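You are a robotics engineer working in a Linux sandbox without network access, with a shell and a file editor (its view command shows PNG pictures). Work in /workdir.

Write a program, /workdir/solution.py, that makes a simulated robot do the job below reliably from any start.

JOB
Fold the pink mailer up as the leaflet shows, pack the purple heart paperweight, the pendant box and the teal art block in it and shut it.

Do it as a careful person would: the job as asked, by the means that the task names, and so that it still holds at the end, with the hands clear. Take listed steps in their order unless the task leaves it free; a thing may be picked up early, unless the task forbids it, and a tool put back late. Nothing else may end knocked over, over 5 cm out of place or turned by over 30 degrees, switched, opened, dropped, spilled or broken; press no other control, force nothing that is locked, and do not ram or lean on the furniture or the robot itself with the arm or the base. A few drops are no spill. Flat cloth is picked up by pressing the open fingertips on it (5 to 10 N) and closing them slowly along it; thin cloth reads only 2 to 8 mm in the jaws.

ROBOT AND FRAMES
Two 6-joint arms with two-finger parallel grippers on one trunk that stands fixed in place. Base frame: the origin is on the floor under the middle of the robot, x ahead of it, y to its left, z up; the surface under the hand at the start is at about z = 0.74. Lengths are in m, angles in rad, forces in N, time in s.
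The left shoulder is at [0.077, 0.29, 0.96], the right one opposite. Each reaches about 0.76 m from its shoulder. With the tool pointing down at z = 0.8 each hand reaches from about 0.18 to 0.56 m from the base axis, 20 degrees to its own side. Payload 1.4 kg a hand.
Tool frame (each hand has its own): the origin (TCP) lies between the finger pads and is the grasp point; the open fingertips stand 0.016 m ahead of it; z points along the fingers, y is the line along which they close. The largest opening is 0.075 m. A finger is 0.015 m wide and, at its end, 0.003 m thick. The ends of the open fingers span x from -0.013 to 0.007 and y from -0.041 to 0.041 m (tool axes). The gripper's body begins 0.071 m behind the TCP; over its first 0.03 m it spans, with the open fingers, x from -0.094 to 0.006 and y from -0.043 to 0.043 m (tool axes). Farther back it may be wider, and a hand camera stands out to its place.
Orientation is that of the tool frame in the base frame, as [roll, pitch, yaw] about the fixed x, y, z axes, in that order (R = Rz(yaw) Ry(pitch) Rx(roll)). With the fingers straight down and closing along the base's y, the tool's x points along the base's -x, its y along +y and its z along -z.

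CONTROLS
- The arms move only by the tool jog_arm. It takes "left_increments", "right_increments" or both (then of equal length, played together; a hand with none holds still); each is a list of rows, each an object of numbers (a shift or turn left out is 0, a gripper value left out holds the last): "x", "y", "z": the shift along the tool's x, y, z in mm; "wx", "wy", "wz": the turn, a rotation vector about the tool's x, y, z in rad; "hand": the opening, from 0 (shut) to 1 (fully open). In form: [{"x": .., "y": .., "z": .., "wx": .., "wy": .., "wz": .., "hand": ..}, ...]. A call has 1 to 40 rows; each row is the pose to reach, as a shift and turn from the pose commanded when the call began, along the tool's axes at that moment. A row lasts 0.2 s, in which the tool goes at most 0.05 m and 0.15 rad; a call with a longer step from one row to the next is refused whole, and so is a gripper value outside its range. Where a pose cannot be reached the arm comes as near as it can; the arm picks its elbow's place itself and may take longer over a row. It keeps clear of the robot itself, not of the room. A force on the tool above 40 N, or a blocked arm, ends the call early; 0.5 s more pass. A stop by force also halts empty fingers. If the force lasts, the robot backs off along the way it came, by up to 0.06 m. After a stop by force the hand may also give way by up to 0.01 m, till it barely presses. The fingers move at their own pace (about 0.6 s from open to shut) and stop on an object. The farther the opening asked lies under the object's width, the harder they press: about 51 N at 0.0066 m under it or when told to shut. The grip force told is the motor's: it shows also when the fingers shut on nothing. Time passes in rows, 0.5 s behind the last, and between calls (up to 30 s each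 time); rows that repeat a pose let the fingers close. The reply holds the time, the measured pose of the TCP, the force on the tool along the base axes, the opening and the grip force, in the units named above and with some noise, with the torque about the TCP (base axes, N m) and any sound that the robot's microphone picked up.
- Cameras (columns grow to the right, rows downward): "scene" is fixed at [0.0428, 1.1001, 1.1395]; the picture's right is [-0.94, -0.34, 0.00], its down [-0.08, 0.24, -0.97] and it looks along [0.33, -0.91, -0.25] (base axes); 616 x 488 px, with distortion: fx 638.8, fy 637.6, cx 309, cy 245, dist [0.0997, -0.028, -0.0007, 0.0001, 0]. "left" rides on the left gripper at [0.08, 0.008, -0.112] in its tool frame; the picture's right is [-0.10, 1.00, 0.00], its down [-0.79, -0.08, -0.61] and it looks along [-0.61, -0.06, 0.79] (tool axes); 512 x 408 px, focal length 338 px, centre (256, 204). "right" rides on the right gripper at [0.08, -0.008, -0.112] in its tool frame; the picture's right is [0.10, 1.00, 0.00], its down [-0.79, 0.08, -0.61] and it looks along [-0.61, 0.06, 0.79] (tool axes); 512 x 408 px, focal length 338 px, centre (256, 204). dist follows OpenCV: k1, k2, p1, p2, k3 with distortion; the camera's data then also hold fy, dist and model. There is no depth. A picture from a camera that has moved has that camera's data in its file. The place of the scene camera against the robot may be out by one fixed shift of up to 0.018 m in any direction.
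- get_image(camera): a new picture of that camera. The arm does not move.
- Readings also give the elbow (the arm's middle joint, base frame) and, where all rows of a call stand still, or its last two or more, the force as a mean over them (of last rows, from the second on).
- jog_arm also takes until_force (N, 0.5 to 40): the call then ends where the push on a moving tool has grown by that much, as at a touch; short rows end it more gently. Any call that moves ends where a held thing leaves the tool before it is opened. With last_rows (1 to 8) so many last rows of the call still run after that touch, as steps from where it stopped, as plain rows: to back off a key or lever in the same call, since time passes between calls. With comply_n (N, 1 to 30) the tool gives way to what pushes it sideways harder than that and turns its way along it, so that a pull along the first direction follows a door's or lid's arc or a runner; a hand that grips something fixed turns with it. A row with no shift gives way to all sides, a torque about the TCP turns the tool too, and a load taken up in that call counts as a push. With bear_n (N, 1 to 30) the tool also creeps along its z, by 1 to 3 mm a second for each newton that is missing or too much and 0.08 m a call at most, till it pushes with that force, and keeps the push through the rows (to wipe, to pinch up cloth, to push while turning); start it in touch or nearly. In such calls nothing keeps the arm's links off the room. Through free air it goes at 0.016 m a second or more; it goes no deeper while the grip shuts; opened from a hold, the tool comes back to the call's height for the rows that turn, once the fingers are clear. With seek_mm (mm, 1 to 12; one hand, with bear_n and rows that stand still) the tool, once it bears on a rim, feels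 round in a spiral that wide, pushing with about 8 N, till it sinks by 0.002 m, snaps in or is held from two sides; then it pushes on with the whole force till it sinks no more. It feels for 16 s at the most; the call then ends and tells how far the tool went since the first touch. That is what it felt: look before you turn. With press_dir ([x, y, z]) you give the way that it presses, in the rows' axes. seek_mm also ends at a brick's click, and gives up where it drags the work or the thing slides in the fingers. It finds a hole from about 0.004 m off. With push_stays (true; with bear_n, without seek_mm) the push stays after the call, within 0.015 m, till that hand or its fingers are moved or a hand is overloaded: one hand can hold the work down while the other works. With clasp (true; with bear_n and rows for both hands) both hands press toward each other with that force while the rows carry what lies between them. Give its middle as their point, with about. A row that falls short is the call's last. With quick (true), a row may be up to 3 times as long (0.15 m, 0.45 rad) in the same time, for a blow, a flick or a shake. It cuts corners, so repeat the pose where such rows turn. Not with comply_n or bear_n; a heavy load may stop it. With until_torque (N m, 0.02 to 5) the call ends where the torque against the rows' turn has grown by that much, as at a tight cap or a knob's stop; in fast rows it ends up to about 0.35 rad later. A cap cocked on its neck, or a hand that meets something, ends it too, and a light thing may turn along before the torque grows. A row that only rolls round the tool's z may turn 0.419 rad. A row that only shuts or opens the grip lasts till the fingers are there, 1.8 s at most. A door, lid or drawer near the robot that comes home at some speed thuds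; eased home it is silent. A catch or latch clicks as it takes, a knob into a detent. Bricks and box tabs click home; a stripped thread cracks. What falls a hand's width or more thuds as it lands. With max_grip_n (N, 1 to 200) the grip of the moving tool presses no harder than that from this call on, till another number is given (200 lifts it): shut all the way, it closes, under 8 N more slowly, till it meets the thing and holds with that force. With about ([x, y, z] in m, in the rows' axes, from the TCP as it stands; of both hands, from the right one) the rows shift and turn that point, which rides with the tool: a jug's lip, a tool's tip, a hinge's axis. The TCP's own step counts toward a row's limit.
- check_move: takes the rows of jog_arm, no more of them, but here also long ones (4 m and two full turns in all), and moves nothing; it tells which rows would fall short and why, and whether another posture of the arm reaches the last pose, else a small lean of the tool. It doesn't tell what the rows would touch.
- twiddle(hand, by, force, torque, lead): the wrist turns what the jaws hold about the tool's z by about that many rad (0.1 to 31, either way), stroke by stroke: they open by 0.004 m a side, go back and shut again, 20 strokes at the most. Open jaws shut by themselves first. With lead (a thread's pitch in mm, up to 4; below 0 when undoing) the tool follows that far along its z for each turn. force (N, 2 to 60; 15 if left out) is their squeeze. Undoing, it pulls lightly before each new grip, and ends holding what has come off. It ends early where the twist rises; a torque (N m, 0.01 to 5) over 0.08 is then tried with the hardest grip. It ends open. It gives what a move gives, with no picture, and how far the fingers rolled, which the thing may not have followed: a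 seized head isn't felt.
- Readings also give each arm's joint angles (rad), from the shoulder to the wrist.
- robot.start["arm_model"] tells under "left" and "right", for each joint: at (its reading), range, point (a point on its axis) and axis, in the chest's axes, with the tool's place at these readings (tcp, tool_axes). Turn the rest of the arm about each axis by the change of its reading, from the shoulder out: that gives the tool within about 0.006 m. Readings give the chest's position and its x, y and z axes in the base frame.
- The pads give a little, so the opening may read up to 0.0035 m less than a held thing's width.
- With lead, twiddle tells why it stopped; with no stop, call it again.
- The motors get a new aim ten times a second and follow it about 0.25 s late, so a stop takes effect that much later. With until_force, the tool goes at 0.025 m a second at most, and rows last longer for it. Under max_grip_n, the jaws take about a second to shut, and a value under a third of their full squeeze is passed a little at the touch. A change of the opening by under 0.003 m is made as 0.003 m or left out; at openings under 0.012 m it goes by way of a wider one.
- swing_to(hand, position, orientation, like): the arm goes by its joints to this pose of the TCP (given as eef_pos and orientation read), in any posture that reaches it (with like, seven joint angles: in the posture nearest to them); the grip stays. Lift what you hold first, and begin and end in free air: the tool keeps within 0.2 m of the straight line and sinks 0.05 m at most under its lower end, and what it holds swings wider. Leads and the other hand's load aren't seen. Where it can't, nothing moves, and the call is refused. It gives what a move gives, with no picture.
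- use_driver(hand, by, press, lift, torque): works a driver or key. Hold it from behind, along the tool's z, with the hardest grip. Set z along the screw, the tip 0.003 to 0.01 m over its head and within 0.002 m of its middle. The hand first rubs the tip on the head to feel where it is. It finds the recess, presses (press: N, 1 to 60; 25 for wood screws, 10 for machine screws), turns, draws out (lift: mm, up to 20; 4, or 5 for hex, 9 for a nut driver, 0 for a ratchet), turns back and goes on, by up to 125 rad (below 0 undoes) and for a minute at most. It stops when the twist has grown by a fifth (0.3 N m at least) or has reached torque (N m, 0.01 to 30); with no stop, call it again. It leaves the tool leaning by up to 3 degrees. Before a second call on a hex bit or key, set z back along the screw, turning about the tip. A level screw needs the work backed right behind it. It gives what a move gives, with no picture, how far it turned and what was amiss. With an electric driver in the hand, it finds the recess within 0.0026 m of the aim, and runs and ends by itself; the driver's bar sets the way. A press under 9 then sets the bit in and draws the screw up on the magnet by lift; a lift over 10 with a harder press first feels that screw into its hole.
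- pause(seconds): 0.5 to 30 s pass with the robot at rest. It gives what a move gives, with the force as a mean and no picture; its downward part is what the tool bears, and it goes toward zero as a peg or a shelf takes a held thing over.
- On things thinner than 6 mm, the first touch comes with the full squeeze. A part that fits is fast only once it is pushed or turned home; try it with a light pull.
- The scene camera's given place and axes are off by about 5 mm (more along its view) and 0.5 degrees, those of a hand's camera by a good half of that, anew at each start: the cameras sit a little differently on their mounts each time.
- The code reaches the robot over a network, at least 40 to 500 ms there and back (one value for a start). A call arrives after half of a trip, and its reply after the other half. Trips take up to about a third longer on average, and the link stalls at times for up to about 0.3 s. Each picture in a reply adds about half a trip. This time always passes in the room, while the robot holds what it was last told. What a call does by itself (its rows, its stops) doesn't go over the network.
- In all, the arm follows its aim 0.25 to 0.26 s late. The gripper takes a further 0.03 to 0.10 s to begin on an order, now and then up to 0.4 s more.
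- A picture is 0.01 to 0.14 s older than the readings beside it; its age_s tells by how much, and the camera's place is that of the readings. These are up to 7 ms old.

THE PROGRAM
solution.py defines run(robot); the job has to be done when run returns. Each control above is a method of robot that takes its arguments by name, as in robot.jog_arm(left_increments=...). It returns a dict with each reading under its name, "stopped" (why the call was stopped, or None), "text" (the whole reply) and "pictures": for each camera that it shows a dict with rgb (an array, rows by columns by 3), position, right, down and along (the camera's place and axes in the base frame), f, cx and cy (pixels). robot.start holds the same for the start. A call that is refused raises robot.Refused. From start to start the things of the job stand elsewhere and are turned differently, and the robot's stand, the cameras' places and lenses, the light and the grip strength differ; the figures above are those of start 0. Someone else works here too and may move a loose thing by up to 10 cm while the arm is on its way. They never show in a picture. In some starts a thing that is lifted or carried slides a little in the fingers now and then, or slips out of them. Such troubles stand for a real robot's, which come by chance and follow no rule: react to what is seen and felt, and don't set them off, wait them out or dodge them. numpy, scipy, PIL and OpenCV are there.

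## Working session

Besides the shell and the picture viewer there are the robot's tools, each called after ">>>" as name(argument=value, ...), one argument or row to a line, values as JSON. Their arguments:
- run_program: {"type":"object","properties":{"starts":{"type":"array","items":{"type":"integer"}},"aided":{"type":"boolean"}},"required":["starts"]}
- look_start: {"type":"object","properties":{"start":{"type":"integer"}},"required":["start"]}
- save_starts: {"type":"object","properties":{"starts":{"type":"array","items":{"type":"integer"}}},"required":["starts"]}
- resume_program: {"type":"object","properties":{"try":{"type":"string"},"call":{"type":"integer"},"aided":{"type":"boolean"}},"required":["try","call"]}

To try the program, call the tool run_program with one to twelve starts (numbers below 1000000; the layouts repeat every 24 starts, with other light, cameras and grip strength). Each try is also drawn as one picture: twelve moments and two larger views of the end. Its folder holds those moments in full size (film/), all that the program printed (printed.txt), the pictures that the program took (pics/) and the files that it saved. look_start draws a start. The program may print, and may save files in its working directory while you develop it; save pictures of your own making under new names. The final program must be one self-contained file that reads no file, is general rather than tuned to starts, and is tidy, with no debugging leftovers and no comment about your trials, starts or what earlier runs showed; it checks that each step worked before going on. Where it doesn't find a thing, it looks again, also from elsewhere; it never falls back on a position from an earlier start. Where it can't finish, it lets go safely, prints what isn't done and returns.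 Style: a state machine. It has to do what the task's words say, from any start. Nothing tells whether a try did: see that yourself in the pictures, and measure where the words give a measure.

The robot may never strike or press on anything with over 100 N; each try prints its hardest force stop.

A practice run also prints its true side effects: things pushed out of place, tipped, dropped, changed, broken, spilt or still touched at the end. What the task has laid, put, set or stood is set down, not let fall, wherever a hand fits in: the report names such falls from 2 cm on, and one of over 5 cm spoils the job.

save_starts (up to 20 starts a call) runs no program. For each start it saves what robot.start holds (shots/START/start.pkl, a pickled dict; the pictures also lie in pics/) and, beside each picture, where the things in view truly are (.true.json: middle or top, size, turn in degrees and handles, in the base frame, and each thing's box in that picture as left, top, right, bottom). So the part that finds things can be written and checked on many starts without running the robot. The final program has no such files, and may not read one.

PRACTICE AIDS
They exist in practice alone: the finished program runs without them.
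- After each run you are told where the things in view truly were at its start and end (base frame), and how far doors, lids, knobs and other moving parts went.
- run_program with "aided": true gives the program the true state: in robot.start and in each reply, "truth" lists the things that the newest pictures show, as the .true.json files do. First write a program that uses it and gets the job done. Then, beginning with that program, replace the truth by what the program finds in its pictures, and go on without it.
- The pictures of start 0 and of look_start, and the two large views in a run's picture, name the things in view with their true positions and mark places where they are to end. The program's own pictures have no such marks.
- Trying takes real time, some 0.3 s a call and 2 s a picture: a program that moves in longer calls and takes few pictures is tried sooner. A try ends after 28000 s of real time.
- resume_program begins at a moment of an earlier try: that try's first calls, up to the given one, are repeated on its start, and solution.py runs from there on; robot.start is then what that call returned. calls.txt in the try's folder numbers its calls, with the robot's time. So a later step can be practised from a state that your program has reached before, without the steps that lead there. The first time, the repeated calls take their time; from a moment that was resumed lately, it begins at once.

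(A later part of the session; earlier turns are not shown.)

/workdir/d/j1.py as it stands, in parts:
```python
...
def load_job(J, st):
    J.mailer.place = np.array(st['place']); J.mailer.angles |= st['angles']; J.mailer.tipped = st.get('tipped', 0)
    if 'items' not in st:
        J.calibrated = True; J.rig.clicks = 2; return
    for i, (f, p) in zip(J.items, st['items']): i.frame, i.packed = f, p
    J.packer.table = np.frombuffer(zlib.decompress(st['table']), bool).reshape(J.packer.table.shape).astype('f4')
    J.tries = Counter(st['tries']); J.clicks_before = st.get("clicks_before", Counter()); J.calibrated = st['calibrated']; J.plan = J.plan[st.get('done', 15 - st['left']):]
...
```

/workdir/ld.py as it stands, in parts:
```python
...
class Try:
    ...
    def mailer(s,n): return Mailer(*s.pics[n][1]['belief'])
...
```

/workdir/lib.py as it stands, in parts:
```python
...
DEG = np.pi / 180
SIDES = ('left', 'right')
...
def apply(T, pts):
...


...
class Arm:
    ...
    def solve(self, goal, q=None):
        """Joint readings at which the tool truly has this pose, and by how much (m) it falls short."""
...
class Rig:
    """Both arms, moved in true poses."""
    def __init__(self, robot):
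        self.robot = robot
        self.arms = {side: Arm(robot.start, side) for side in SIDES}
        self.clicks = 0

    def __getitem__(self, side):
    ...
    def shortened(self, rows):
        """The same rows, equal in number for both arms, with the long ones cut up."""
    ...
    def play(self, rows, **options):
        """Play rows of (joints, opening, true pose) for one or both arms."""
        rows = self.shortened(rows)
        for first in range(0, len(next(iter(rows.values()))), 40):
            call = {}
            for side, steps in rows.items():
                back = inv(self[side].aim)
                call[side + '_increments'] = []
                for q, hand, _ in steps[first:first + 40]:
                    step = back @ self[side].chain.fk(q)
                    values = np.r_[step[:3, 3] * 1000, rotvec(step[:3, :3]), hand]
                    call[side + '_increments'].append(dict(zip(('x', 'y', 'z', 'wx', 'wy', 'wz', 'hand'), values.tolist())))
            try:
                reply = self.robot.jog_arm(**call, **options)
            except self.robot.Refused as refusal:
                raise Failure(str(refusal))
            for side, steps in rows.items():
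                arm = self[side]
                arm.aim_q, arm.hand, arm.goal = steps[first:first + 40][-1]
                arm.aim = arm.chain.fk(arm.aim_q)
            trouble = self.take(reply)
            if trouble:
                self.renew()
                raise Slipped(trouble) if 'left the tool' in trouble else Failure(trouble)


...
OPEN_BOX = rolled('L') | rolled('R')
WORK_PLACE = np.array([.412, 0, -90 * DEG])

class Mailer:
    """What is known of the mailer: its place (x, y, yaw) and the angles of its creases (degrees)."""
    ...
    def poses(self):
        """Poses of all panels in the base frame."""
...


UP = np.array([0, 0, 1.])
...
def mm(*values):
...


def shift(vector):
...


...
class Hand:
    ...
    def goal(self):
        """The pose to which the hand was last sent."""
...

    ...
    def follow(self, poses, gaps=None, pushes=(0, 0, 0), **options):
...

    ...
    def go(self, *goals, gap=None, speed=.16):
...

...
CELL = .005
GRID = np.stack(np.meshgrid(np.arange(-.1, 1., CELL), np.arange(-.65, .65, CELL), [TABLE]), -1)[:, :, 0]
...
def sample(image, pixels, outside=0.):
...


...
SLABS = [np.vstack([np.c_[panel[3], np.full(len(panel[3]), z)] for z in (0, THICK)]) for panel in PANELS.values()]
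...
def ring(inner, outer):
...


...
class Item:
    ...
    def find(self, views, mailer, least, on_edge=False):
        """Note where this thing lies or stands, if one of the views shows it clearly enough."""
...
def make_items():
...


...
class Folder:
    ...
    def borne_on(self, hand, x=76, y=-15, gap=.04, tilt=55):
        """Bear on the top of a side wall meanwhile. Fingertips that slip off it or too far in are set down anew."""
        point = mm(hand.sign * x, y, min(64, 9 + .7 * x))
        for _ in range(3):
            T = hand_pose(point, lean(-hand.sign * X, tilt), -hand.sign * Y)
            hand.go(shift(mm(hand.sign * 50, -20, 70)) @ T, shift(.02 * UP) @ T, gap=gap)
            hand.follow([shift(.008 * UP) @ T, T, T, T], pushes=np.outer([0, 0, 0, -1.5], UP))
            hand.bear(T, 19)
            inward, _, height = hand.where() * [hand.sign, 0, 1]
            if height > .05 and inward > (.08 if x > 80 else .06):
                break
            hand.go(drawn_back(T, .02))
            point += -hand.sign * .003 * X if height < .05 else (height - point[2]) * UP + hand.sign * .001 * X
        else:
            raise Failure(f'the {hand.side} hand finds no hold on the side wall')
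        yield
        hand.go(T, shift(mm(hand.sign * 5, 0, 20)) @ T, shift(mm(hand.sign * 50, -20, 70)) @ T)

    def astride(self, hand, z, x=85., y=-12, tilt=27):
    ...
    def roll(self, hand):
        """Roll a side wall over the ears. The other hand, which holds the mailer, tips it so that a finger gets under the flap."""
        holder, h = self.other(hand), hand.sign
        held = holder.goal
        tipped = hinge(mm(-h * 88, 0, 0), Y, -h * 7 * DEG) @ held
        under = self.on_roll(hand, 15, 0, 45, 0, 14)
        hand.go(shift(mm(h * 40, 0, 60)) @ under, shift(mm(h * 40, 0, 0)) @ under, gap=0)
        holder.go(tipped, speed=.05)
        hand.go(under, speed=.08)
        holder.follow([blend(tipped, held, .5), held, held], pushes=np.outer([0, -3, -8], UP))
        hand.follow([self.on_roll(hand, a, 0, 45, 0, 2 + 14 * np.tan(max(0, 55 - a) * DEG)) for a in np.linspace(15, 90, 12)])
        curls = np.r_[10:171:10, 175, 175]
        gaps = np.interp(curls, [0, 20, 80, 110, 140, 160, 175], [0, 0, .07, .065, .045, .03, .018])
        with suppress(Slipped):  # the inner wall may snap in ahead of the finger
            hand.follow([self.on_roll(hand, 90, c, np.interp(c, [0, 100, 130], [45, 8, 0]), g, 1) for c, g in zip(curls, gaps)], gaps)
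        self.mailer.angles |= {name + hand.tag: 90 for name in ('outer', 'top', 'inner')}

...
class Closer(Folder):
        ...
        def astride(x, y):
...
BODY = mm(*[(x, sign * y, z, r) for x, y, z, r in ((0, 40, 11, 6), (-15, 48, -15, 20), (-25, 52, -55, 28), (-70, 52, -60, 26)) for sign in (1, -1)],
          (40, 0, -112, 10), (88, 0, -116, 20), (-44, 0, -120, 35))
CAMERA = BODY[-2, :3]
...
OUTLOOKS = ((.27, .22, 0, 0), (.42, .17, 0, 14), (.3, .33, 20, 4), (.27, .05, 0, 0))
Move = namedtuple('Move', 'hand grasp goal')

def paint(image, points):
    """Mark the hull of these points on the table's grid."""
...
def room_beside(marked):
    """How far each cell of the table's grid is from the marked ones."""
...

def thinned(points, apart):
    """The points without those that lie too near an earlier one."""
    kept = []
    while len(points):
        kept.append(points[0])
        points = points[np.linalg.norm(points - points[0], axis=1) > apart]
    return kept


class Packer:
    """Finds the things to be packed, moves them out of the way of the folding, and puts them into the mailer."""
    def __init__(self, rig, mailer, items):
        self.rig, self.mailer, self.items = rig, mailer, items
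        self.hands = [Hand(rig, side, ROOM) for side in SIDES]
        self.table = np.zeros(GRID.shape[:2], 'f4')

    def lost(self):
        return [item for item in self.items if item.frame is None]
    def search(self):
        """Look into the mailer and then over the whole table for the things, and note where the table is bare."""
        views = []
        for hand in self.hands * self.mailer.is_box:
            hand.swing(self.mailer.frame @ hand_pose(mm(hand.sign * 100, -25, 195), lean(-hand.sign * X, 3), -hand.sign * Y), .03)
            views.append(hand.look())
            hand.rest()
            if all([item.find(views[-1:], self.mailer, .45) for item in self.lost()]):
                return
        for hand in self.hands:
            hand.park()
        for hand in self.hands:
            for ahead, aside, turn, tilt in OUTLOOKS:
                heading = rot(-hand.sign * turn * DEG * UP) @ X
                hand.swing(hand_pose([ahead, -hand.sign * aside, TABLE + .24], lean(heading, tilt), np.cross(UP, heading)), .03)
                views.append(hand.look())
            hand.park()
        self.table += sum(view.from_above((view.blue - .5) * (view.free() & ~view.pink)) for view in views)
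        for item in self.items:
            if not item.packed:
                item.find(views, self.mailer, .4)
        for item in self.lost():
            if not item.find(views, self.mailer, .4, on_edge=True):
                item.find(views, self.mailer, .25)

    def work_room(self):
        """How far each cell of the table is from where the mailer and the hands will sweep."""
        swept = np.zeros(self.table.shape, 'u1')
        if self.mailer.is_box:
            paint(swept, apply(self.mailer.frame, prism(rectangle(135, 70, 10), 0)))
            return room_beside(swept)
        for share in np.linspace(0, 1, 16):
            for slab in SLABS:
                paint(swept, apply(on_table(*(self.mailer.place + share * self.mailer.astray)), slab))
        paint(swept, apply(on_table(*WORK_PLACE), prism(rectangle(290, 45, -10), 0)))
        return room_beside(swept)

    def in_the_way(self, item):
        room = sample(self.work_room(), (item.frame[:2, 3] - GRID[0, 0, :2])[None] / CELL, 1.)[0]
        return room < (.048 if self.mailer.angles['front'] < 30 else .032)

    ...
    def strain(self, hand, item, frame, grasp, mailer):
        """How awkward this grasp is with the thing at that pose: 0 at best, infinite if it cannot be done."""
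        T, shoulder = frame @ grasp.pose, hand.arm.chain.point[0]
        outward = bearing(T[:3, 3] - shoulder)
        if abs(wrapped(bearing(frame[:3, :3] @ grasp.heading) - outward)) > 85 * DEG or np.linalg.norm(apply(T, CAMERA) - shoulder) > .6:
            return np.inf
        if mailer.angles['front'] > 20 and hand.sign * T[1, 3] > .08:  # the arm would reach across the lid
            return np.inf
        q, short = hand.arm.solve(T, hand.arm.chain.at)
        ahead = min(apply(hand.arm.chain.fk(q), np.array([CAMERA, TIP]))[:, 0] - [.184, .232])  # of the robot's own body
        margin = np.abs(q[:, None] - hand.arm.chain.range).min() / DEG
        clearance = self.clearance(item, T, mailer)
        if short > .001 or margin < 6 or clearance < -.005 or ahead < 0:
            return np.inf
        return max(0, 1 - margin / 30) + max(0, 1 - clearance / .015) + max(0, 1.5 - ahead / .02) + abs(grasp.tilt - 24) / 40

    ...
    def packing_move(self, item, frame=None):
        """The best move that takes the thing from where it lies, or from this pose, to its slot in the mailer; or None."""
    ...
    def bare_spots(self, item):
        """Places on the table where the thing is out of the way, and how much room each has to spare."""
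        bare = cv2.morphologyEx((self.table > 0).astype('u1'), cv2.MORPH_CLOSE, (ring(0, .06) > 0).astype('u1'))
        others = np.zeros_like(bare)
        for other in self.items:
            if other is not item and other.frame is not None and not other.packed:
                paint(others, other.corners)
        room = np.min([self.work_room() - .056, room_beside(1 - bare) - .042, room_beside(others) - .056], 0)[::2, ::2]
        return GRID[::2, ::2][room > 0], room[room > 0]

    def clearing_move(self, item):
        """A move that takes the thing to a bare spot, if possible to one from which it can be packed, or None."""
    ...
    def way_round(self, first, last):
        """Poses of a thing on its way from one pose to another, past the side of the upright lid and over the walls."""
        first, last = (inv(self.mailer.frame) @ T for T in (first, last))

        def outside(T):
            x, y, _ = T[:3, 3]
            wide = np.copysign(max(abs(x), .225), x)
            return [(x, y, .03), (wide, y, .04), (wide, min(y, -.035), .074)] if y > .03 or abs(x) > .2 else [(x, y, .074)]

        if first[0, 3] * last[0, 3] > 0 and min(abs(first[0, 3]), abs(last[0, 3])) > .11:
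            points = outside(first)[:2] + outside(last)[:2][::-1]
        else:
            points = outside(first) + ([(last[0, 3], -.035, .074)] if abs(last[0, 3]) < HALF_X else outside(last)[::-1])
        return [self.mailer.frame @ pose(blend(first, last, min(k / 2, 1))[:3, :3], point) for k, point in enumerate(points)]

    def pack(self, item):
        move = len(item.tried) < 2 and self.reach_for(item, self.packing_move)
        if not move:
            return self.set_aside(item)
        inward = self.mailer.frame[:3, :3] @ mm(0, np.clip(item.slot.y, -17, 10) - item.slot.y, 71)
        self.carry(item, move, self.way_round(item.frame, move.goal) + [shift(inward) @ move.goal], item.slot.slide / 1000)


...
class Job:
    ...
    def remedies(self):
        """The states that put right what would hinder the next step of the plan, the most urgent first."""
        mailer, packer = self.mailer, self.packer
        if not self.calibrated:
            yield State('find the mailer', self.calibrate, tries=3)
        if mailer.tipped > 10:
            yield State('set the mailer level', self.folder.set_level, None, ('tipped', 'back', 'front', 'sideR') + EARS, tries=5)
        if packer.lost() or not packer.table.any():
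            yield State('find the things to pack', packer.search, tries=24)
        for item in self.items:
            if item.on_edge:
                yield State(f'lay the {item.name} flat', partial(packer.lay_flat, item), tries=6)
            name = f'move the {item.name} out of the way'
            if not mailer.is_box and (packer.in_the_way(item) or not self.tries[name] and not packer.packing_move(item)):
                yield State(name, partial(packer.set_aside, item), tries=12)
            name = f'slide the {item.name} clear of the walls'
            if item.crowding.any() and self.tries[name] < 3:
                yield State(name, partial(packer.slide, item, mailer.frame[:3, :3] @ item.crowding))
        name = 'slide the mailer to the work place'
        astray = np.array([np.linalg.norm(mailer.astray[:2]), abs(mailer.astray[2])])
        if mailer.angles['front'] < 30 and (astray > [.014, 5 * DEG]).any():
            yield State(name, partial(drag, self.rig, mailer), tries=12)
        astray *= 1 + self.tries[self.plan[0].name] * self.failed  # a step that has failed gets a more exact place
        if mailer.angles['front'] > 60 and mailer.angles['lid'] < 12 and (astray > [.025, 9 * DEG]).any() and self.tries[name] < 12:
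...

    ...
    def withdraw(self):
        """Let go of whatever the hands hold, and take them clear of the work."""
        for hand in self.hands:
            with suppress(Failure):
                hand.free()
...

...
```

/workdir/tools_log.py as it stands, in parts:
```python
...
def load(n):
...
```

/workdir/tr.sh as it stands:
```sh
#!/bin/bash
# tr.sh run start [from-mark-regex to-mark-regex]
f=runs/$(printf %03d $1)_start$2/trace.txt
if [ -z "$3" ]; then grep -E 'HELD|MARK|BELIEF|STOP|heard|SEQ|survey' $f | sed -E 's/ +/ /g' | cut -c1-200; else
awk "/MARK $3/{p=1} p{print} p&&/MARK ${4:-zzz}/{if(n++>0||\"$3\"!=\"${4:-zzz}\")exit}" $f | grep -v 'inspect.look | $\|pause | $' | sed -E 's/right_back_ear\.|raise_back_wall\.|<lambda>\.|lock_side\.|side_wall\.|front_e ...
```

```bash
cd /workdir; W=200 ./tr.sh 85 127 roll_left_side1 | head -52
```

```text
MARK roll_left_side1 296
 297 625 pinch | |r [ 84 -35 78] d[-1 -1 1] g34.9/0 F1
 298 627 pinch | |r [86 9 36] d[ 1 -1 0] g34.9/0 F1
 299 629 pinch.grip | M=425,9,-90,t0 |r [84 10 37] d[-1 0 1] g8.7/45 F1
 300 633 roll | |l [-239 -12 15] d[-2 0 0] g0.0/37 F1
 301 635 roll | M=425,9,-90,t6 |r [89 11 37] d[-1 1 1] g8.7/45 F3
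 302 636 roll | M=425,8,-90,t7 |l [-196 -14 14] d[ 1 -2 -1] g0.0/37 F1
 303 638 roll | oL=8 tL=5 iL=4 M=425,8,-90,t1 |r [83 11 37] d[-2 1 1] g8.7/45 F13
 304 641 roll | oL=82 tL=7 iL=7 |l [-95 -13 109] d[-3 -1 -1] g0.0/37 F2
 305 646 roll | feL=91 oL=90 tL=95 iL=65 beL=93 M=425,8,-90,t0 |l [-81 -8 28] d[ 3 4 11] g20.5/18 F23
 306 647 seat.squeeze | tL=88 iL=74 |l [-79 -8 29] d[3 4 3] g18.6/42 F5
 307 650 seat.squeeze.pause | iL=76
 308 651 seat.squeeze | tL=86 |l [-80 -8 29] d[2 4 3] g18.1/40 F5
 309 654 seat.squeeze.pause | iL=79
 310 655 seat.squeeze | tL=84 |l [-80 -9 29] d[2 3 3] g17.6/37 F5
 311 657 seat.squeeze.pause | iL=82
 312 659 withdraw.free | tL=77 iL=92 beR=90 M=426,6,-90,t0 |r [86 11 36] d[ 2 -1 -1] g8.7/46 F3
 313 660 withdraw.free.grip | feL=90 tL=69 tR=81 iL=111 beL=90 M=426,0,-90,t1 |r [84 11 37] d[ 0 -1 0] g28.7/0 F1
 314 662 withdraw.free | M=426,1,-90,t1 |r [ 81 -40 84] d[-2 0 -1] g28.7/0 F1
 315 663 withdraw.free | |l [-79 -8 30] d[0 0 0] g8.4/52 F1
 316 665 withdraw.free.grip | oL=88 iL=90 M=426,4,-91,t0 |l [-78 -8 30] d[0 0 0] g28.4/0 F0
 317 666 withdraw.free | oL=86 tL=61 iL=82 M=396,25,-88,t19 |l [-80 -41 91] d[ 0 0 -1] g28.6/1 F2
 318 668 withdraw.rise | |r [ 83 -41 219] d[ 0 -1 -1] g28.7/0 F1
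 319 670 withdraw.park.swing.swing | 
 320 672 withdraw.rise | oL=52 tL=50 iL=62 M=346,54,-116,t89 |l [-81 -40 219] d[-1 0 -1] g28.4/0 F1
 321 674 withdraw.park.swing.swing | 
 322 677 inspect.rest | |r [166 -75 216] d[ 1 -1 1] g75.0/0 F3
 323 680 inspect.rest | |l [-165 -81 215] d[-1 -1 0] g75.0/0 F2
 # BELIEF [ 371. -9. -101.] front=94 topR=82 innerR=98 front earL=85 back earL=-49 outerL=54 innerL=-5 tip=0 [[290, 240, -156], [566, 219, 80], [304, -311, 35]] cpu 4
MARK slide_mailer2 325
 326 686 carry_home.hold_front_wall.pinch | |r [ 85 -45 85] d[ 1 1 -1] g35.0/0 F1
 327 688 carry_home.hold_front_wall.pinch | M=351,68,-116,t90 |r [ 44 -49 42] d[-1 0 2] g35.0/0 F1
 328 690 carry_home.hold_front_wall.pinch.grip | M=351,68,-117,t90 |r [ 45 -50 40] d[ 0 -1 0] g0.0/40 F1
 329 691 withdraw.free | |r [ 45 -49 40] d[0 0 0] g0.0/40 F1
 330 693 withdraw.free | |r [ 90 -46 93] d[ 0 0 -1] g0.0/40 F1
 331 694 withdraw.free | |l [-166 -64 215] d[-1 0 0] g75.0/0 F1
 332 696 withdraw.rise | |r [ 89 -46 220] d[-2 0 -1] g0.0/40 F2
 333 697 withdraw.park.swing.swing | 
 334 698 withdraw.rise | |l [-166 -63 219] d[-1 0 -1] g75.0/0 F1
 335 700 withdraw.park.swing.swing | 
 336 703 inspect.rest | |r [161 0 216] d[ 2 -1 1] g75.0/0 F2
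 337 706 inspect.rest | |l [-166 -65 215] d[-1 -2 0] g75.0/0 F2
 # BELIEF [ 377. -2. -100.] front=94 topR=82 innerR=98 front earL=85 back earL=-49 outerL=54 innerL=-10 tip=0 [[290, 240, -156], [566, 220, 82], [304, -311, 35]] cpu 2
MARK slide_mailer3 339
 340 712 carry_home.hold_front_wall.pinch | |r [ 84 -44 88] d[1 2 2] g35.0/0 F1
 341 713 carry_home.hold_front_wall.pinch | M=354,76,-117,t90 |r [ 46 -50 42] d[ 1 -1 2] g35.0/0 F2
 342 716 carry_home.hold_front_wall.pinch.grip | M=355,77,-117,t90 |r [ 45 -49 41] d[0 0 1] g0.0/41 F0
 343 717 withdraw.free | |r [ 45 -49 41] d[0 0 0] g0.0/40 F1
 344 718 withdraw.free | |r [ 91 -44 92] d[ 1 1 -3] g0.0/40 F0
 345 720 withdraw.free | |l [-158 -67 215] d[ 0 -1 0] g75.0/0 F1
 346 722 withdraw.rise | |r [ 91 -44 220] d[ 1 1 -3] g0.0/40 F1
 347 723 withdraw.park.swing.swing | 
```

```bash
cd /workdir; for f in runs/08[345]_start*; do echo -n "${f#runs/} "; awk '/MARK roll_left_side1/{p=1} /MARK pack_heart1|MARK slide_mailer/{if(p)exit} p' $f/trace.txt | grep -E 'roll \||squeeze|seat \|' | tail -n +6 | head -4 | sed -E 's/^ *[0-9]+ +[0-9]+ //; s/lock_side\.|side_wall\.|seat\.//g; s/M=[-0-9,t]+//; s/(feL|beL|beR|feR|oL)=[0-9]+ //g; s/\|l \[[^]]*\]//; s/ +/ /g; s/STOP.*/STOP/; s/squeeze/sq/; s/\|//g' | tr '\n' ';' | cut -c1-210; echo; done
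```

```text
083_start10 roll  iL=79 tL=86 d[4 5 8] g19.0/14 F18;sq  iL=111 tL=69 d[-1 4 0] g8.3/52 F1;sq.pause  ;sq  d[0 4 0] g9.2/9 F2;

083_start11 roll  iL=74 tL=89 d[4 4 9] g19.6/19 F20;sq  iL=111 tL=69 d[-1 4 2] g8.5/59 F2;sq.pause  ;sq  d[-1 5 2] g9.2/10 F1;

083_start12 roll  iR=86 tL=87 iL=77 d[5 5 8] g19.2/16 F17;sq  tL=70 iL=110 d[0 4 1] g8.4/59 F2;sq.pause  ;sq  d[0 5 0] g9.0/10 F2;

083_start13 roll  iL=73 tL=89 d[ 4 4 10] g19.6/17 F24;sq  iL=86 tL=80 d[4 4 2] g16.6/43 F6;sq.pause  iL=88 tL=79;sq  iL=90 d[3 4 2] g15.5/38 F6;

083_start15 roll  tL=90 iL=71 d[3 4 8] g20.7/19 F19;sq  tL=69 iL=111 d[-1 3 1] g8.6/45 F2;sq.pause  ;sq  d[0 3 1] g9.0/9 F2;

083_start16 roll  tL=89 iL=73 d[5 5 8] g19.7/20 F19;sq  tL=69 iL=111 d[1 3 1] g8.7/32 F1;sq.pause  ;sq  d[1 4 1] g8.7/31 F2;

083_start17 roll  tL=90 iL=73 d[5 5 9] g19.6/11 F20;sq  tL=69 iL=111 d[0 4 2] g8.4/55 F4;sq.pause  ;sq  d[2 4 2] g9.0/10 F4;

083_start18 roll  tL=89 iL=74 d[ 3 4 10] g19.5/12 F19;sq  tL=69 iL=111 d[-1 4 2] g8.4/56 F1;sq.pause  ;sq  d[0 4 2] g9.1/9 F2;

084_start100 roll  iL=68 tL=93 d[ 4 5 10] g20.2/20 F20;sq  iL=111 tL=69 d[-1 4 2] g8.4/57 F3;sq.pause  ;sq  d[0 5 2] g9.0/10 F3;

084_start101 roll  iL=69 tL=92 d[4 5 9] g19.9/17 F18;sq  iL=110 tL=70 d[-1 3 1] g8.6/28 F4;sq.pause  ;sq  d[1 3 1] g8.6/28 F3;

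084_start102 roll  iL=73 tL=89 d[4 5 8] g19.8/18 F17;sq  iL=112 tL=68 d[0 4 0] g8.6/46 F1;sq.pause  ;sq  d[0 5 0] g8.6/44 F3;

084_start19 roll  tL=88 iL=74 d[2 5 8] g20.1/16 F16;sq  tL=69 iL=111 d[-2 3 1] g8.5/53 F2;sq.pause  ;sq  d[-1 4 1] g9.2/9 F0;

084_start20 roll  tL=86 iL=77 d[2 5 8] g19.8/14 F15;sq  tL=70 iL=111 d[-2 4 0] g8.5/54 F1;sq.pause  ;sq  d[-1 4 0] g9.2/9 F3;

084_start21 roll  iL=69 tL=92 d[ 4 5 10] g20.1/21 F16;sq  iL=111 tL=69 d[0 4 2] g8.4/60 F1;sq.pause  ;sq  d[0 4 2] g9.0/10 F2;

084_start22 roll  iL=74 tL=88 d[4 5 9] g19.6/16 F23;sq  iL=111 tL=69 d[0 4 1] g8.4/54 F3;sq.pause  ;sq  d[1 5 2] g9.1/9 F2;

084_start23 roll  tL=91 iL=71 d[4 5 9] g19.8/17 F17;sq  tL=69 iL=111 d[-1 4 2] g8.6/51 F3;sq.pause  ;sq  d[0 5 2] g9.2/8 F0;

085_start120 roll  iL=71 tL=91 d[5 4 7] g20.5/19 F17;sq  iL=111 tL=69 d[0 3 1] g8.4/50 F2;sq.pause  ;sq  d[1 4 1] g9.2/9 F0;

085_start121 roll  iL=76 tL=87 d[ 2 5 10] g19.2/13 F22;sq  iL=111 tL=70 d[-2 5 2] g8.4/59 F1;sq.pause  ;sq  d[-1 5 2] g9.1/10 F1;

085_start122 roll  iL=72 tL=90 d[2 5 9] g20.1/18 F17;sq  iL=111 tL=69 d[-2 4 1] g8.4/49 F2;sq.pause  ;sq  d[-1 4 1] g9.0/8 F0;

085_start123 roll  iL=68 tL=93 d[5 5 9] g20.1/16 F19;sq  iL=110 tL=70 d[0 3 2] g8.3/58 F1;sq.pause  ;sq  d[1 4 2] g9.2/10 F1;

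085_start127 roll  tL=95 iL=65 d[ 3 4 11] g20.5/18 F23;sq  tL=88 iL=74 d[3 4 3] g18.6/42 F5;sq.pause  iL=76;sq  tL=86 d[2 4 3] g18.1/40 F5;

085_start128 roll  tL=90 iL=72 d[4 5 9] g19.9/16 F18;sq  tL=80 iL=86 d[4 4 2] g16.8/42 F5;sq.pause  tL=78 iL=89;sq  iL=92 d[3 4 2] g15.2/34 F5;

085_start129 roll  iR=86 tL=91 iL=71 d[5 6 9] g19.8/17 F18;sq  tL=69 iL=111 d[0 5 2] g8.6/33 F1;sq.pause  ;sq  d[1 5 2] g8.6/33 F3;

085_start23 roll  tL=89 iL=74 d[4 5 9] g19.5/17 F16;sq  tL=69 iL=111 d[0 4 1] g8.6/42 F1;sq.pause  ;sq  d[0 4 1] g9.2/8 F2;
```

```bash
cd /workdir; W=220 ./tr.sh 85 23 tuck_lid1 tuck_lid2 | head -14; echo; grep -B6 -A3 'STOP' runs/085_start128/trace.txt | grep -B6 -A3 'force' | sed -E 's/ +/ /g' | cut -c1-220; echo;  grep -B8 -A3 'STOP' runs/085_start120/trace.txt | grep -B8 -A3 'force' | sed -E 's/ +/ /g' | cut -c1-250
```

```text
MARK tuck_lid1 488
 489 1030 borne_on | |r [ 84 -12 85] d[0 0 1] g60.4/0 F1
 490 1032 borne_on | |r [ 85 -13 63] d[ 1 -1 -1] g60.4/0 F2
 491 1034 borne_on.bear | |r [ 82 -14 64] d[-2 -2 0] g60.4/0 F15
 492 1035 borne_on.bear | |r [ 82 -15 64] d[-2 -3 0] g60.4/0 F17
 493 1038 shut | |l [ 0 55 187] d[ 0 -1 3] g48.8/0 F1
 494 1046 shut | wR=100 lid=61 tuck=116 |l [ -1 -24 83] d[-1 5 4] g39.6/9 F4
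 495 1049 borne_on purp=(411, 30, 751, -49.0, 0) pend=(453, -23, 751, -5.0, 0) teal=(406, -22, 751, -5.0, 0) | M=429,2,-94,t0 STOP stopped in row 7 (left hand): the held thing left the tool; the commanded pose is now the
 496 1050 borne_on.renew.swing | 
 497 1051 borne_on.renew.swing | M=429,1,-94,t0 |r [130 -31 128] d[0 0 0] g60.4/0 F1
 498 1052 withdraw.free | |r [130 -31 128] d[0 0 0] g60.4/0 F0
 499 1054 withdraw.free | |r [195 -31 157] d[ 1 0 -1] g60.4/0 F1
 500 1055 withdraw.free | |l [ -1 -19 86] d[0 0 0] g34.7/4 F2
 501 1057 withdraw.free purp=(406, 56, 751, -49.0, 0) pend=(448, 3, 751, -4.0, 0) teal=(401, 3, 751, -4.0, 0) | wR=98 lid=44 tuck=79 M=425,26,-94,t0 |l [-56 -44 120] d[1 2 2] g34.3/0 F0

MARK front1 134
 135 157 front_wall.hold_down | |r [12 26 8] d[0 0 2] g0.0/40 F1
 136 159 front_wall.hold_down.bear | |r [11 23 4] d[-1 -3 1] g0.0/40 F16
 137 160 front_wall.hold_down.bear | |r [ 9 22 3] d[-3 -4 0] g0.0/40 F23
 138 163 front_wall.stand_up.pry | |l [ -49 -116 8] d[-1 0 2] g0.0/43 F1
 139 164 front_wall.stand_up.pry | |l [ -50 -117 2] d[-2 0 2] g0.0/43 F12
 140 166 front_wall.stand_up.pry | M=424,-6,-87,t0 STOP stopped in row 5 (right hand): the force on the tool passed its limit at 40 N (the readings are from after the stop); the commanded pose is now the measured one
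 141 166 stand_up.pry.renew.swing | 
 142 167 stand_up.pry.renew.swing | |l [ -50 -113 2] d[0 0 0] g0.0/43 F1
 143 168 withdraw.free | |r [ 8 24 5] d[0 0 0] g0.0/0 F1

 333 0 pack.reach_for.look | 
 334 710 pack.carry._dpick.pick | |l [-291 105 6] d[-1 -2 2] g74.8/0 F1
 335 0 carry._dpick.pick.look | 
 336 712 pack.carry._dpick.pick | |l [-291 105 2] d[-1 -3 1] g74.8/0 F16
 337 714 pack.carry._dpick.pick | |l [-290 108 4] d[0 1 0] g74.8/0 F1
 338 716 carry._dpick.pick.grip | |l [-291 108 4] d[0 1 0] g47.0/42 F0
 # HELD purp tilt 24 corr [ 0. 0. -0.]
 339 721 pack.carry purp=(395, 38, 813, 136.0, 16) | M=434,-57,-80,t0 |l [-33 -13 80] d[-1 -1 2] g46.7/39 F5
 340 724 pack.carry purp=(394, 44, 805, 138.0, 14) | iL=86 tL=93 M=435,-57,-80,t0 STOP stopped in row 5 (left hand): the force on the tool passed its limit at 51 N (the readings are from after the stop); the commanded pose is now the measured one
 341 725 pack.carry.renew.swing | 
 342 726 pack.carry.renew.swing | |l [-39 -11 65] d[0 1 1] g48.9/50 F2
 343 732 pack.carry purp=(502, 299, 769, 136.0, 16) | |l [-290 106 30] d[ 0 -1 2] g48.9/50 F2
```

```bash
cd /workdir; W=200 ./tr.sh 85 120 pack_heart1 pack_heart2 | head -24; grep -n "M=" runs/085_start120/trace.txt | sed -E 's/ +/ /g' | awk -F: '$1>330 && $1<380' | cut -c1-140 | tail -5;  grep BELIEF runs/085_start120/trace.txt | sed -n '12,16p' | cut -c1-200
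```

```text
MARK pack_heart1 328
 329 703 reach_for.park.swing.swing | 
 330 704 reach_for.park.swing.swing | 
 331 706 pack.reach_for.swing.swing | 
 332 707 pack.reach_for | |l [-291 78 71] d[0 0 3] g74.8/0 F1
 333 0 pack.reach_for.look | 
 334 710 pack.carry._dpick.pick | |l [-291 105 6] d[-1 -2 2] g74.8/0 F1
 335 0 carry._dpick.pick.look | 
 336 712 pack.carry._dpick.pick | |l [-291 105 2] d[-1 -3 1] g74.8/0 F16
 337 714 pack.carry._dpick.pick | |l [-290 108 4] d[0 1 0] g74.8/0 F1
 338 716 carry._dpick.pick.grip | |l [-291 108 4] d[0 1 0] g47.0/42 F0
 # HELD purp tilt 24 corr [ 0. 0. -0.]
 339 721 pack.carry purp=(395, 38, 813, 136.0, 16) | M=434,-57,-80,t0 |l [-33 -13 80] d[-1 -1 2] g46.7/39 F5
 340 724 pack.carry purp=(394, 44, 805, 138.0, 14) | iL=86 tL=93 M=435,-57,-80,t0 STOP stopped in row 5 (left hand): the force on the tool passed its limit at 51 N (the readings are from after the sto
 341 725 pack.carry.renew.swing | 
 342 726 pack.carry.renew.swing | |l [-39 -11 65] d[0 1 1] g48.9/50 F2
 343 732 pack.carry purp=(502, 299, 769, 136.0, 16) | |l [-290 106 30] d[ 0 -1 2] g48.9/50 F2
 344 734 pack.carry._dsd.set_down purp=(504, 300, 752, 136.0, 16) | |l [-291 108 13] d[0 0 7] g48.9/50 F11
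 345 735 pack.carry._dsd.set_down | |l [-291 108 13] d[-1 0 11] g48.9/50 F22
 346 737 _dsd.set_down.release.grip purp=(505, 302, 748, 135.0, 0) | |l [-291 108 3] d[0 1 1] g74.8/0 F3
 347 738 carry._dsd.set_down.release | |l [-291 97 29] d[ 0 2 -1] g74.8/0 F2
 348 740 carry._dsd.set_down.release | |l [-293 60 101] d[-1 -3 -1] g74.8/0 F1
 # HELD placed {}
 349 741 withdraw.free | |r [ 351 -174 223] d[0 0 0] g75.1/0 F1
341: 313 674 lock_side.side_wall.roll | feL=91 oL=90 iL=71 tL=91 M=405,1,-88,t0 |l [-79 -8 25] d[5 4 7] g20.5/19 F17
342: 314 676 lock_side.side_wall.seat.squeeze | feL=90 iL=111 tL=69 beL=90 M=405,0,-88,t0 |l [-82 -9 27] d[0 3 1] g8.4/50 F2
350: 322 690 lock_side.side_wall.free | M=407,1,-87,t0 |r [88 12 37] d[ 2 1 -1] g8.6/45 F1
370: 339 721 pack.carry purp=(395, 38, 813, 136.0, 16) | M=434,-57,-80,t0 |l [-33 -13 80] d[-1 -1 2] g46.7/39 F5
371: 340 724 pack.carry purp=(394, 44, 805, 138.0, 14) | iL=86 tL=93 M=435,-57,-80,t0 STOP stopped in row 5 (left hand): the force on the to
      # BELIEF [417.   0. -88.] topR=81 innerR=99 tip=0 [[511, 291, 180], [573, 201, -168], [445, -410, -140]] cpu 7
      # BELIEF [419.  -2. -88.] topR=81 innerR=99 tip=0 [[511, 291, 180], [572, 200, -168], [445, -410, -140]] cpu 4
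      # BELIEF [445. -59. -81.] topR=81 innerR=99 tip=0 [None, [572, 200, -168], [445, -410, -140]] cpu 1
      # BELIEF [445. -59. -81.] topR=81 innerR=99 tip=0 [[512, 294, -178], [572, 199, 11], [446, -411, 36]] cpu 2
      # BELIEF [413.  -1. -90.] topR=81 innerR=99 tip=0 [[512, 294, -178], [572, 200, 11], [446, -411, 36]] cpu 1
```

```bash
cd /workdir; cp -r s s_bak085; cat > tmp/e1.py <<'E'
from tmp.ed import *
sub('fold','''        for _ in range(3):
            hand.follow([self.astride(hand, 26, 82)] * 4, 0., max_grip_n=200)''','''        for height in (28, 33, 37, 40):  # rising lifts a tab that scrapes on the floor
            hand.follow([self.astride(hand, height, 82)] * 4, 0., max_grip_n=200)''')
sub('fold','''        hand.go(shift(mm(h * 40, 0, 60)) @ under, shift(mm(h * 40, 0, 0)) @ under, gap=0)''','''        hand.go(shift(mm(h * 25, 0, 60)) @ under, shift(mm(h * 25, 0, 0)) @ under, gap=0)''')
sub('fold','''        yield
        hand.go(T, shift(mm(hand.sign * 5, 0, 20)) @ T, shift(mm(hand.sign * 50, -20, 70)) @ T)''','''        yield
        try:
            hand.go(T, shift(mm(hand.sign * 5, 0, 20)) @ T, clear)
        except Slipped:  # card has settled between the other hand's fingers
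            hand.go(clear)''')
sub('fold','''            hand.go(shift(mm(hand.sign * 50, -20, 70)) @ T, shift(.02 * UP) @ T, gap=gap)''','''            clear = shift(mm(hand.sign * 50, -20, 70)) @ T
            hand.go(clear, shift(.02 * UP) @ T, gap=gap)''')
sub('arm','''        self.clicks = 0
''','''        self.clicks, self.at_work = 0, ()
''')
sub('arm','''        rows = self.shortened(rows)
''','''        rows, self.at_work = self.shortened(rows), tuple(rows)
''')
sub('job','''        """Let go of whatever the hands hold, and take them clear of the work."""
        for hand in self.hands:
''','''        """Let go of whatever the hands hold, the one that holds the mailer last, and take them clear of the work."""
        for hand in sorted(self.hands, key=lambda hand: hand.side not in self.rig.at_work):
''')
sub('card','WORK_PLACE = np.array([.412, 0, -90 * DEG])','WORK_PLACE = np.array([.412, -.012, -90 * DEG])')
sub('pack','''        self.table = np.zeros(GRID.shape[:2], 'f4')
''','''        self.table = np.zeros(GRID.shape[:2], 'f4')
        self.beyond = None  # how far each cell is from the bare table
''')
sub('pack','''        for item in self.items:
            if not item.packed:
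                item.find(views, self.mailer, .4)
''','''        self.map_table()
        for item in self.items:
            if not item.packed:
                item.find(views, self.mailer, .4)
''')
sub('pack','''    def work_room(self):''','''    def map_table(self):
        for frame, slab in zip(self.mailer.poses(), SLABS):
            paint(self.table, apply(frame, slab))
        self.beyond = room_beside(cv2.morphologyEx((self.table > 0).astype('u1'), cv2.MORPH_CLOSE, (ring(0, .06) > 0).astype('u1')))

    def overhang(self, T):
        """How far the gripper at T stands out to where other things may be: off the bare table, but for the rim of the bench to the left."""
        x, y, _ = apply(T, BODY[:, :3]).T
        return look_up(self.beyond, np.c_[np.maximum(x, .34), y - np.clip(y - .15, 0, .06)]).max()

    def work_room(self):''')
sub('pack','''        room = sample(self.work_room(), (item.frame[:2, 3] - GRID[0, 0, :2])[None] / CELL, 1.)[0]
''','''        room = look_up(self.work_room(), item.frame[None, :2, 3])[0]
''')
sub('pack','''def thinned(points, apart):''','''def look_up(image, points):
    return sample(image, (points - GRID[0, 0, :2]) / CELL, 1.)


def thinned(points, apart):''')
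sub('pack','''        q, short = hand.arm.solve(T, hand.arm.chain.at)
''','''        if self.overhang(T) > .005:
            return np.inf
        q, short = hand.arm.solve(T, hand.arm.chain.at)
''')
sub('pack','''        bare = cv2.morphologyEx((self.table > 0).astype('u1'), cv2.MORPH_CLOSE, (ring(0, .06) > 0).astype('u1'))
        others = np.zeros_like(bare)
''','''        others = np.zeros(self.table.shape, 'u1')
''')
sub('pack','room_beside(1 - bare) - .042','room_beside(self.beyond) - .042')
sub('pack','(wide, min(y, -.035), .074)] if y > .03 or abs(x) > .2 else [(x, y, .074)]','(wide, min(y, -.035), OVER_WALLS)] if y > .03 or abs(x) > .2 else [(x, y, OVER_WALLS)]')
sub('pack','-.035, .074)] if abs(last','-.035, OVER_WALLS)] if abs(last')
sub('pack','''self.mailer.frame[:3, :3] @ mm(0, np.clip(item.slot.y, -17, 10) - item.slot.y, 71)''','''self.mailer.frame[:3, :3] @ mm(0, np.clip(item.slot.y, -17, 10) - item.slot.y, 73)''')
sub('pack','''Move = namedtuple''','''OVER_WALLS = .083
Move = namedtuple''')
sub('job','not packer.table.any()','packer.beyond is None')
E
./py tmp/e1.py
sed -i "s/^    J.packer.table = np.frombuffer(zlib.decompress(st\['table'\]), bool).reshape(J.packer.table.shape).astype('f4')/&\n    if J.packer.table.any(): J.packer.map_table()/" d/j1.py
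./py mk.py lib
cat > tmp/p8.py <<'E'
# planner on the real maps and item places of earlier runs
from ld import *
import zlib,re,glob,time
from multiprocessing import Pool
cv2.setNumThreads(1)
def one(d):
    marks=pickle.load(open(d+'/marks.pkl','rb')); mk=marks[list(marks)[2]]; st=mk['state']
    R=type('R',(),{'start':mk['start']}); rig=Rig(R)
    for s in SIDES: rig[s].__dict__.update(mk['arms'][s])
    m=Mailer(st['place'],st['angles']); items=make_items(); P=Packer(rig,m,items)
    for i,(f,p) in zip(items,st['items']): i.frame,i.packed=f,p
    P.table=np.frombuffer(zlib.decompress(st['table']),bool).reshape(P.table.shape).astype('f4'); P.map_table()
    s=d[5:]; t0=time.time()
    def over(mv,it,fr): 
        c=apply(fr@mv.grasp.pose,CAMERA); return f"{look_up(P.beyond,np.array([[max(c[0],.34),c[1]]]))[0]*1e3:.0f}"
    for it in P.items:
        if it.frame is None: s+=' | lost'; continue
        s+=f' | {it.name[:4]}'
        for _ in range(3):
            pm=P.packing_move(it,it.frame)
            if not P.in_the_way(it) and pm: s+=' ok'+over(pm,it,it.frame); break
            mv=P.clearing_move(it)
            if mv is None: s+=f' NONE spots={len(P.bare_spots(it)[0])}'; break
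            s+=f' t{mv.grasp.tilt}>{mv.goal[0,3]:.2f},{mv.goal[1,3]:.2f}'; it.frame=mv.goal
    return s+f' {time.time()-t0:.0f}s'
with Pool(2) as p:
    for s in p.imap(one,sorted(sum([glob.glob(f'runs/{r}_start*') for r in sys.argv[1:]],[]))): print(s)
E
./py tmp/p8.py 083 084 085; ./py tmp/au.py . 1 40
```

```text
083_start10 | purp t24>0.50,0.30 ok0 | pend t24>0.58,0.25 ok53 | teal ok0 1s
083_start11 | purp t24>0.51,0.29 ok0 | pend t24>0.60,0.25 ok0 | teal t24>0.41,-0.37 ok0 2s
083_start12 | purp t24>0.52,0.24 ok0 | pend ok0 | teal t24>0.41,-0.37 ok0 1s
083_start13 | purp t24>0.52,0.24 ok0 | pend t52>0.60,0.18 ok0 | teal ok0 1s
083_start15 | purp ok0 | pend t24>0.58,0.29 ok0 | teal ok0 1s
083_start16 | purp ok0 | pend t45>0.57,0.19 ok0 | teal ok0 1s
083_start17 | purp t24>0.60,0.24 ok0 | pend ok0 | teal t24>0.41,-0.37 ok0 1s
083_start18 | purp t24>0.51,0.29 ok0 | pend ok0 | teal t24>0.41,-0.37 ok0 1s
084_start100 | purp t24>0.52,0.24 ok0 | pend ok0 | teal t24>0.41,-0.37 ok0 1s
084_start101 | purp ok0 | pend t24>0.57,0.19 ok0 | teal t24>0.41,-0.37 ok0 1s
084_start102 | purp ok28 | pend t24>0.57,0.19 ok0 | teal t24>0.41,-0.37 ok0 2s
084_start19 | purp ok0 | pend t24>0.58,0.18 ok38 | teal ok0 1s
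084_start20 | purp t45>0.61,0.21 ok0 | pend t24>0.52,0.24 ok0 | teal ok0 2s
084_start21 | purp t24>0.52,0.24 ok0 | pend t24>0.60,0.18 ok38 | teal ok0 1s
084_start22 | purp ok0 | pend t24>0.58,0.26 ok57 | teal t24>0.41,-0.37 ok0 1s
084_start23 | purp t24>0.53,0.20 ok0 | pend t24>0.62,0.18 ok0 | teal ok0 2s
085_start120 | purp t24>0.51,0.29 ok0 | pend ok0 | teal ok0 1s
085_start121 | purp t24>0.51,0.26 ok0 | pend t24>0.60,0.23 ok29 | teal t24>0.41,-0.37 ok0 2s
085_start122 | purp t24>0.51,0.29 ok0 | pend t24>0.57,0.19 ok0 | teal t24>0.41,-0.37 ok0 2s
085_start123 | purp t45>0.41,-0.37 ok0 | pend t24>0.58,0.29 ok0 | teal t24>0.38,-0.46 ok0 2s
085_start127 | purp t12>0.29,0.23 ok0 | pend ok0 | teal ok0 1s
085_start128 | purp t24>0.52,0.24 ok0 | pend t45>0.59,0.18 ok38 | teal ok0 2s
085_start129 | purp t24>0.52,0.24 ok0 | pend ok0 | teal t24>0.41,-0.37 ok0 1s
085_start23 | purp t24>0.53,0.20 ok0 | pend t24>0.62,0.18 ok0 | teal ok0 1s
front1 {'ok': 40}
left_back_ear1 {'ok': 37, '<genexpr>:1185/pry:1140 the left han': 1, '<genexpr>:1185/pry:1135 the left han': 2}
back1 {'ok': 40}
right_back_ear1 {'ok': 40}
right_front_ear1 {'ok': 40}
left_front_ear1 {'ok': 40}
roll_right_side1 {'ok': 40}
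roll_left_side1 {'ok': 40}
right_wing1 {'ok': 40}
left_wing1 {'ok': 38, 'wing:1414/pinch:536 the left han': 1, 'wing:1413 the left han': 1}
tuck_flap1 {'ok': 39, 'crease_tuck:1433/pinch:536 the left han': 1}
tuck_lid1 {'ok': 40}
press_lid_home1 {'ok': 40}
```

```bash
cd /workdir; ./py tmp/au.py 'left_back|wing|tuck|front_ear' 1 100; sed -i 's/np.array(\[.412, -.012, -90/np.array([.412, 0, -90/' lib.py;  ./py tmp/au.py 'left_back|wing|tuck|front_ear' 1 100; ./py mk.py lib; STOP=pack_heart ./py mk.py j1 085_start127 roll_left_side1
```

```text
left_back_ear1 {'ok': 97, '<genexpr>:1185/pry:1140 the left han': 2, '<genexpr>:1185/pry:1135 the left han': 1}
right_front_ear1 {'ok': 100}
left_front_ear1 {'ok': 100}
right_wing1 {'ok': 100}
left_wing1 {'ok': 96, 'wing:1413 the left han': 2, 'wing:1414/pinch:536 the left han': 2}
tuck_flap1 {'ok': 99, 'crease_tuck:1433/pinch:536 the left han': 1}
tuck_lid1 {'ok': 98, 'shut:1464 the left han': 2}
left_back_ear1 {'ok': 100}
right_front_ear1 {'ok': 100}
left_front_ear1 {'ok': 100}
right_wing1 {'ok': 100}
left_wing1 {'ok': 96, 'wing:1413 the left han': 4}
tuck_flap1 {'ok': 99, 'crease_tuck:1433/pinch:536 the left han': 1}
tuck_lid1 {'ok': 98, 'shut:1464 the left han': 2}
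resume 085_start127 296
```

```bash
cd /workdir; sed -i 's/np.array(\[.412, -.012, -90/np.array([.412, -.008, -90/' s/card.py; ./py mk.py lib; STOP=pack_heart ./py mk.py j1 085_start127 roll_left_side1
```

```text
resume 085_start127 296
```

>>> resume_program(
  try="085_start127",
  call=296,
  aided=true,
)

```text
start 127: the program ran to its end; ended at 751 s after 70 calls; force stops 0; side effects: none; picture: runs/086_start127/film.png
truly, at the start (base frame, m): pink mailer middle [0.345, -0.086, 0.741], turned -71.0 degrees; purple heart paperweight middle [0.322, 0.239, 0.748], turned 148.0 degrees; pink mailer inside top [0.349, -0.085, 0.743], turned -71.0 degrees; pendant box middle [0.508, 0.232, 0.748], turned -10.0 degrees; teal art block middle [0.313, -0.304, 0.748], turned -143.0 degrees; pink mailer left inner wall middle [0.286, 0.086, 0.741], turned to -0.0 degrees (shut 90.0, open 0.0); pink mailer left wall top middle [0.296, 0.056, 0.741], turned to -0.0 degrees (shut 90.0, open 0.0); pink mailer left outer wall middle [0.307, 0.025, 0.741], turned to -0.0 degrees (shut 90.0, open 0.0); pink mailer left back ear middle [0.385, 0.041, 0.741], turned to 0.0 degrees (shut 90.0, open 0.0); pink mailer left front ear middle [0.235, -0.01, 0.741], turned to -0.0 degrees (shut 90.0, open 0.0); pink mailer left lid wing middle [0.464, 0.059, 0.741], turned to 0.0 degrees (shut 90.0, open 0.0); pink mailer front wall middle [0.269, -0.112, 0.741], turned to 0.0 degrees (shut 90.0, open 0.0); pink mailer back wall middle [0.421, -0.06, 0.741], turned to -0.0 degrees (shut 90.0, open 0.0); pink mailer right front ear middle [0.305, -0.213, 0.741], turned to -0.0 degrees (shut 90.0, open 0.0); pink mailer lid middle [0.496, -0.034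, 0.741], turned to -0.0 degrees (shut 90.0, open 0.0); pink mailer right outer wall middle [0.383, -0.197, 0.741], turned to -0.0 degrees (shut 90.0, open 0.0)
truly, at the end (base frame, m): pink mailer middle [0.427, 0.006, 0.741], turned -90.0 degrees; purple heart paperweight middle [0.297, 0.258, 0.748], turned 160.0 degrees; pink mailer inside top [0.431, 0.005, 0.743], turned -90.0 degrees; pendant box middle [0.571, 0.229, 0.748], turned -9.0 degrees; teal art block middle [0.313, -0.304, 0.748], turned -143.0 degrees; pink mailer left lid wing middle [0.481, 0.103, 0.85], turned to 0.1 degrees (shut 90.0, open 0.0); pink mailer right lid wing middle [0.479, -0.093, 0.85], turned to 0.1 degrees (shut 90.0, open 0.0); pink mailer left wall top middle [0.428, 0.091, 0.8], turned to 83.8 degrees (shut 90.0, open 0.0); pink mailer right wall top middle [0.426, -0.08, 0.8], turned to 78.9 degrees (shut 90.0, open 0.0); pink mailer tuck flap middle [0.481, 0.005, 0.925], turned to -0.0 degrees (shut 90.0, open 0.0); pink mailer left outer wall middle [0.428, 0.094, 0.771], turned to 89.5 degrees (shut 90.0, open 0.0); pink mailer left inner wall middle [0.428, 0.087, 0.772], turned to 95.5 degrees (shut 90.0, open 0.0); pink mailer right outer wall middle [0.426, -0.083, 0.771], turned to 89.6 degrees (shut 90.0, open 0.0); pink mailer right inner wall middle [0.426, -0.076, 0.773], turned to 100.2 degrees (shut 90.0, open 0.0); pink mailer lid middle [0.48, 0.005, 0.849], turned to -0.5 degrees (shut 90.0, open 0.0); pink mailer front wall middle [0.375, 0.006, 0.77], turned to 89.3 degrees (shut 90.0, open 0.0)
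truly, parts that move: pink mailer left inner wall turns from 90 (shut) to 0 (open) degrees: -0 at the start, -0 to 111.6 on the way, 95.5 at the end; pink mailer left wall top turns from 90 (shut) to 0 (open) degrees: -0 at the start, -0 to 89.1 on the way, 83.8 at the end; pink mailer left outer wall turns from 90 (shut) to 0 (open) degrees: -0 at the start, -0 to 90.4 on the way, 89.5 at the end; pink mailer left back ear turns from 90 (shut) to 0 (open) degrees: 0 at the start, -0.1 to 166 on the way, 89.4 at the end; pink mailer left front ear turns from 90 (shut) to 0 (open) degrees: -0 at the start, -8.5 to 158.7 on the way, 89.4 at the end; pink mailer left lid wing turns from 90 (shut) to 0 (open) degrees: 0 at the start, 0 to 0.1 on the way, 0.1 at the end; pink mailer front wall turns from 90 (shut) to 0 (open) degrees: 0 at the start, 0 to 138.9 on the way, 89.3 at the end; pink mailer back wall turns from 90 (shut) to 0 (open) degrees: -0 at the start, -0 to 90.3 on the way, 89.4 at the end
Trying to move the teal art block out of the way: right hand out of reach, approached as far as the arm can: row 3 (row 3: the arm would meet the robot's body; short by 0.018 m and 0.0 rad)
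```

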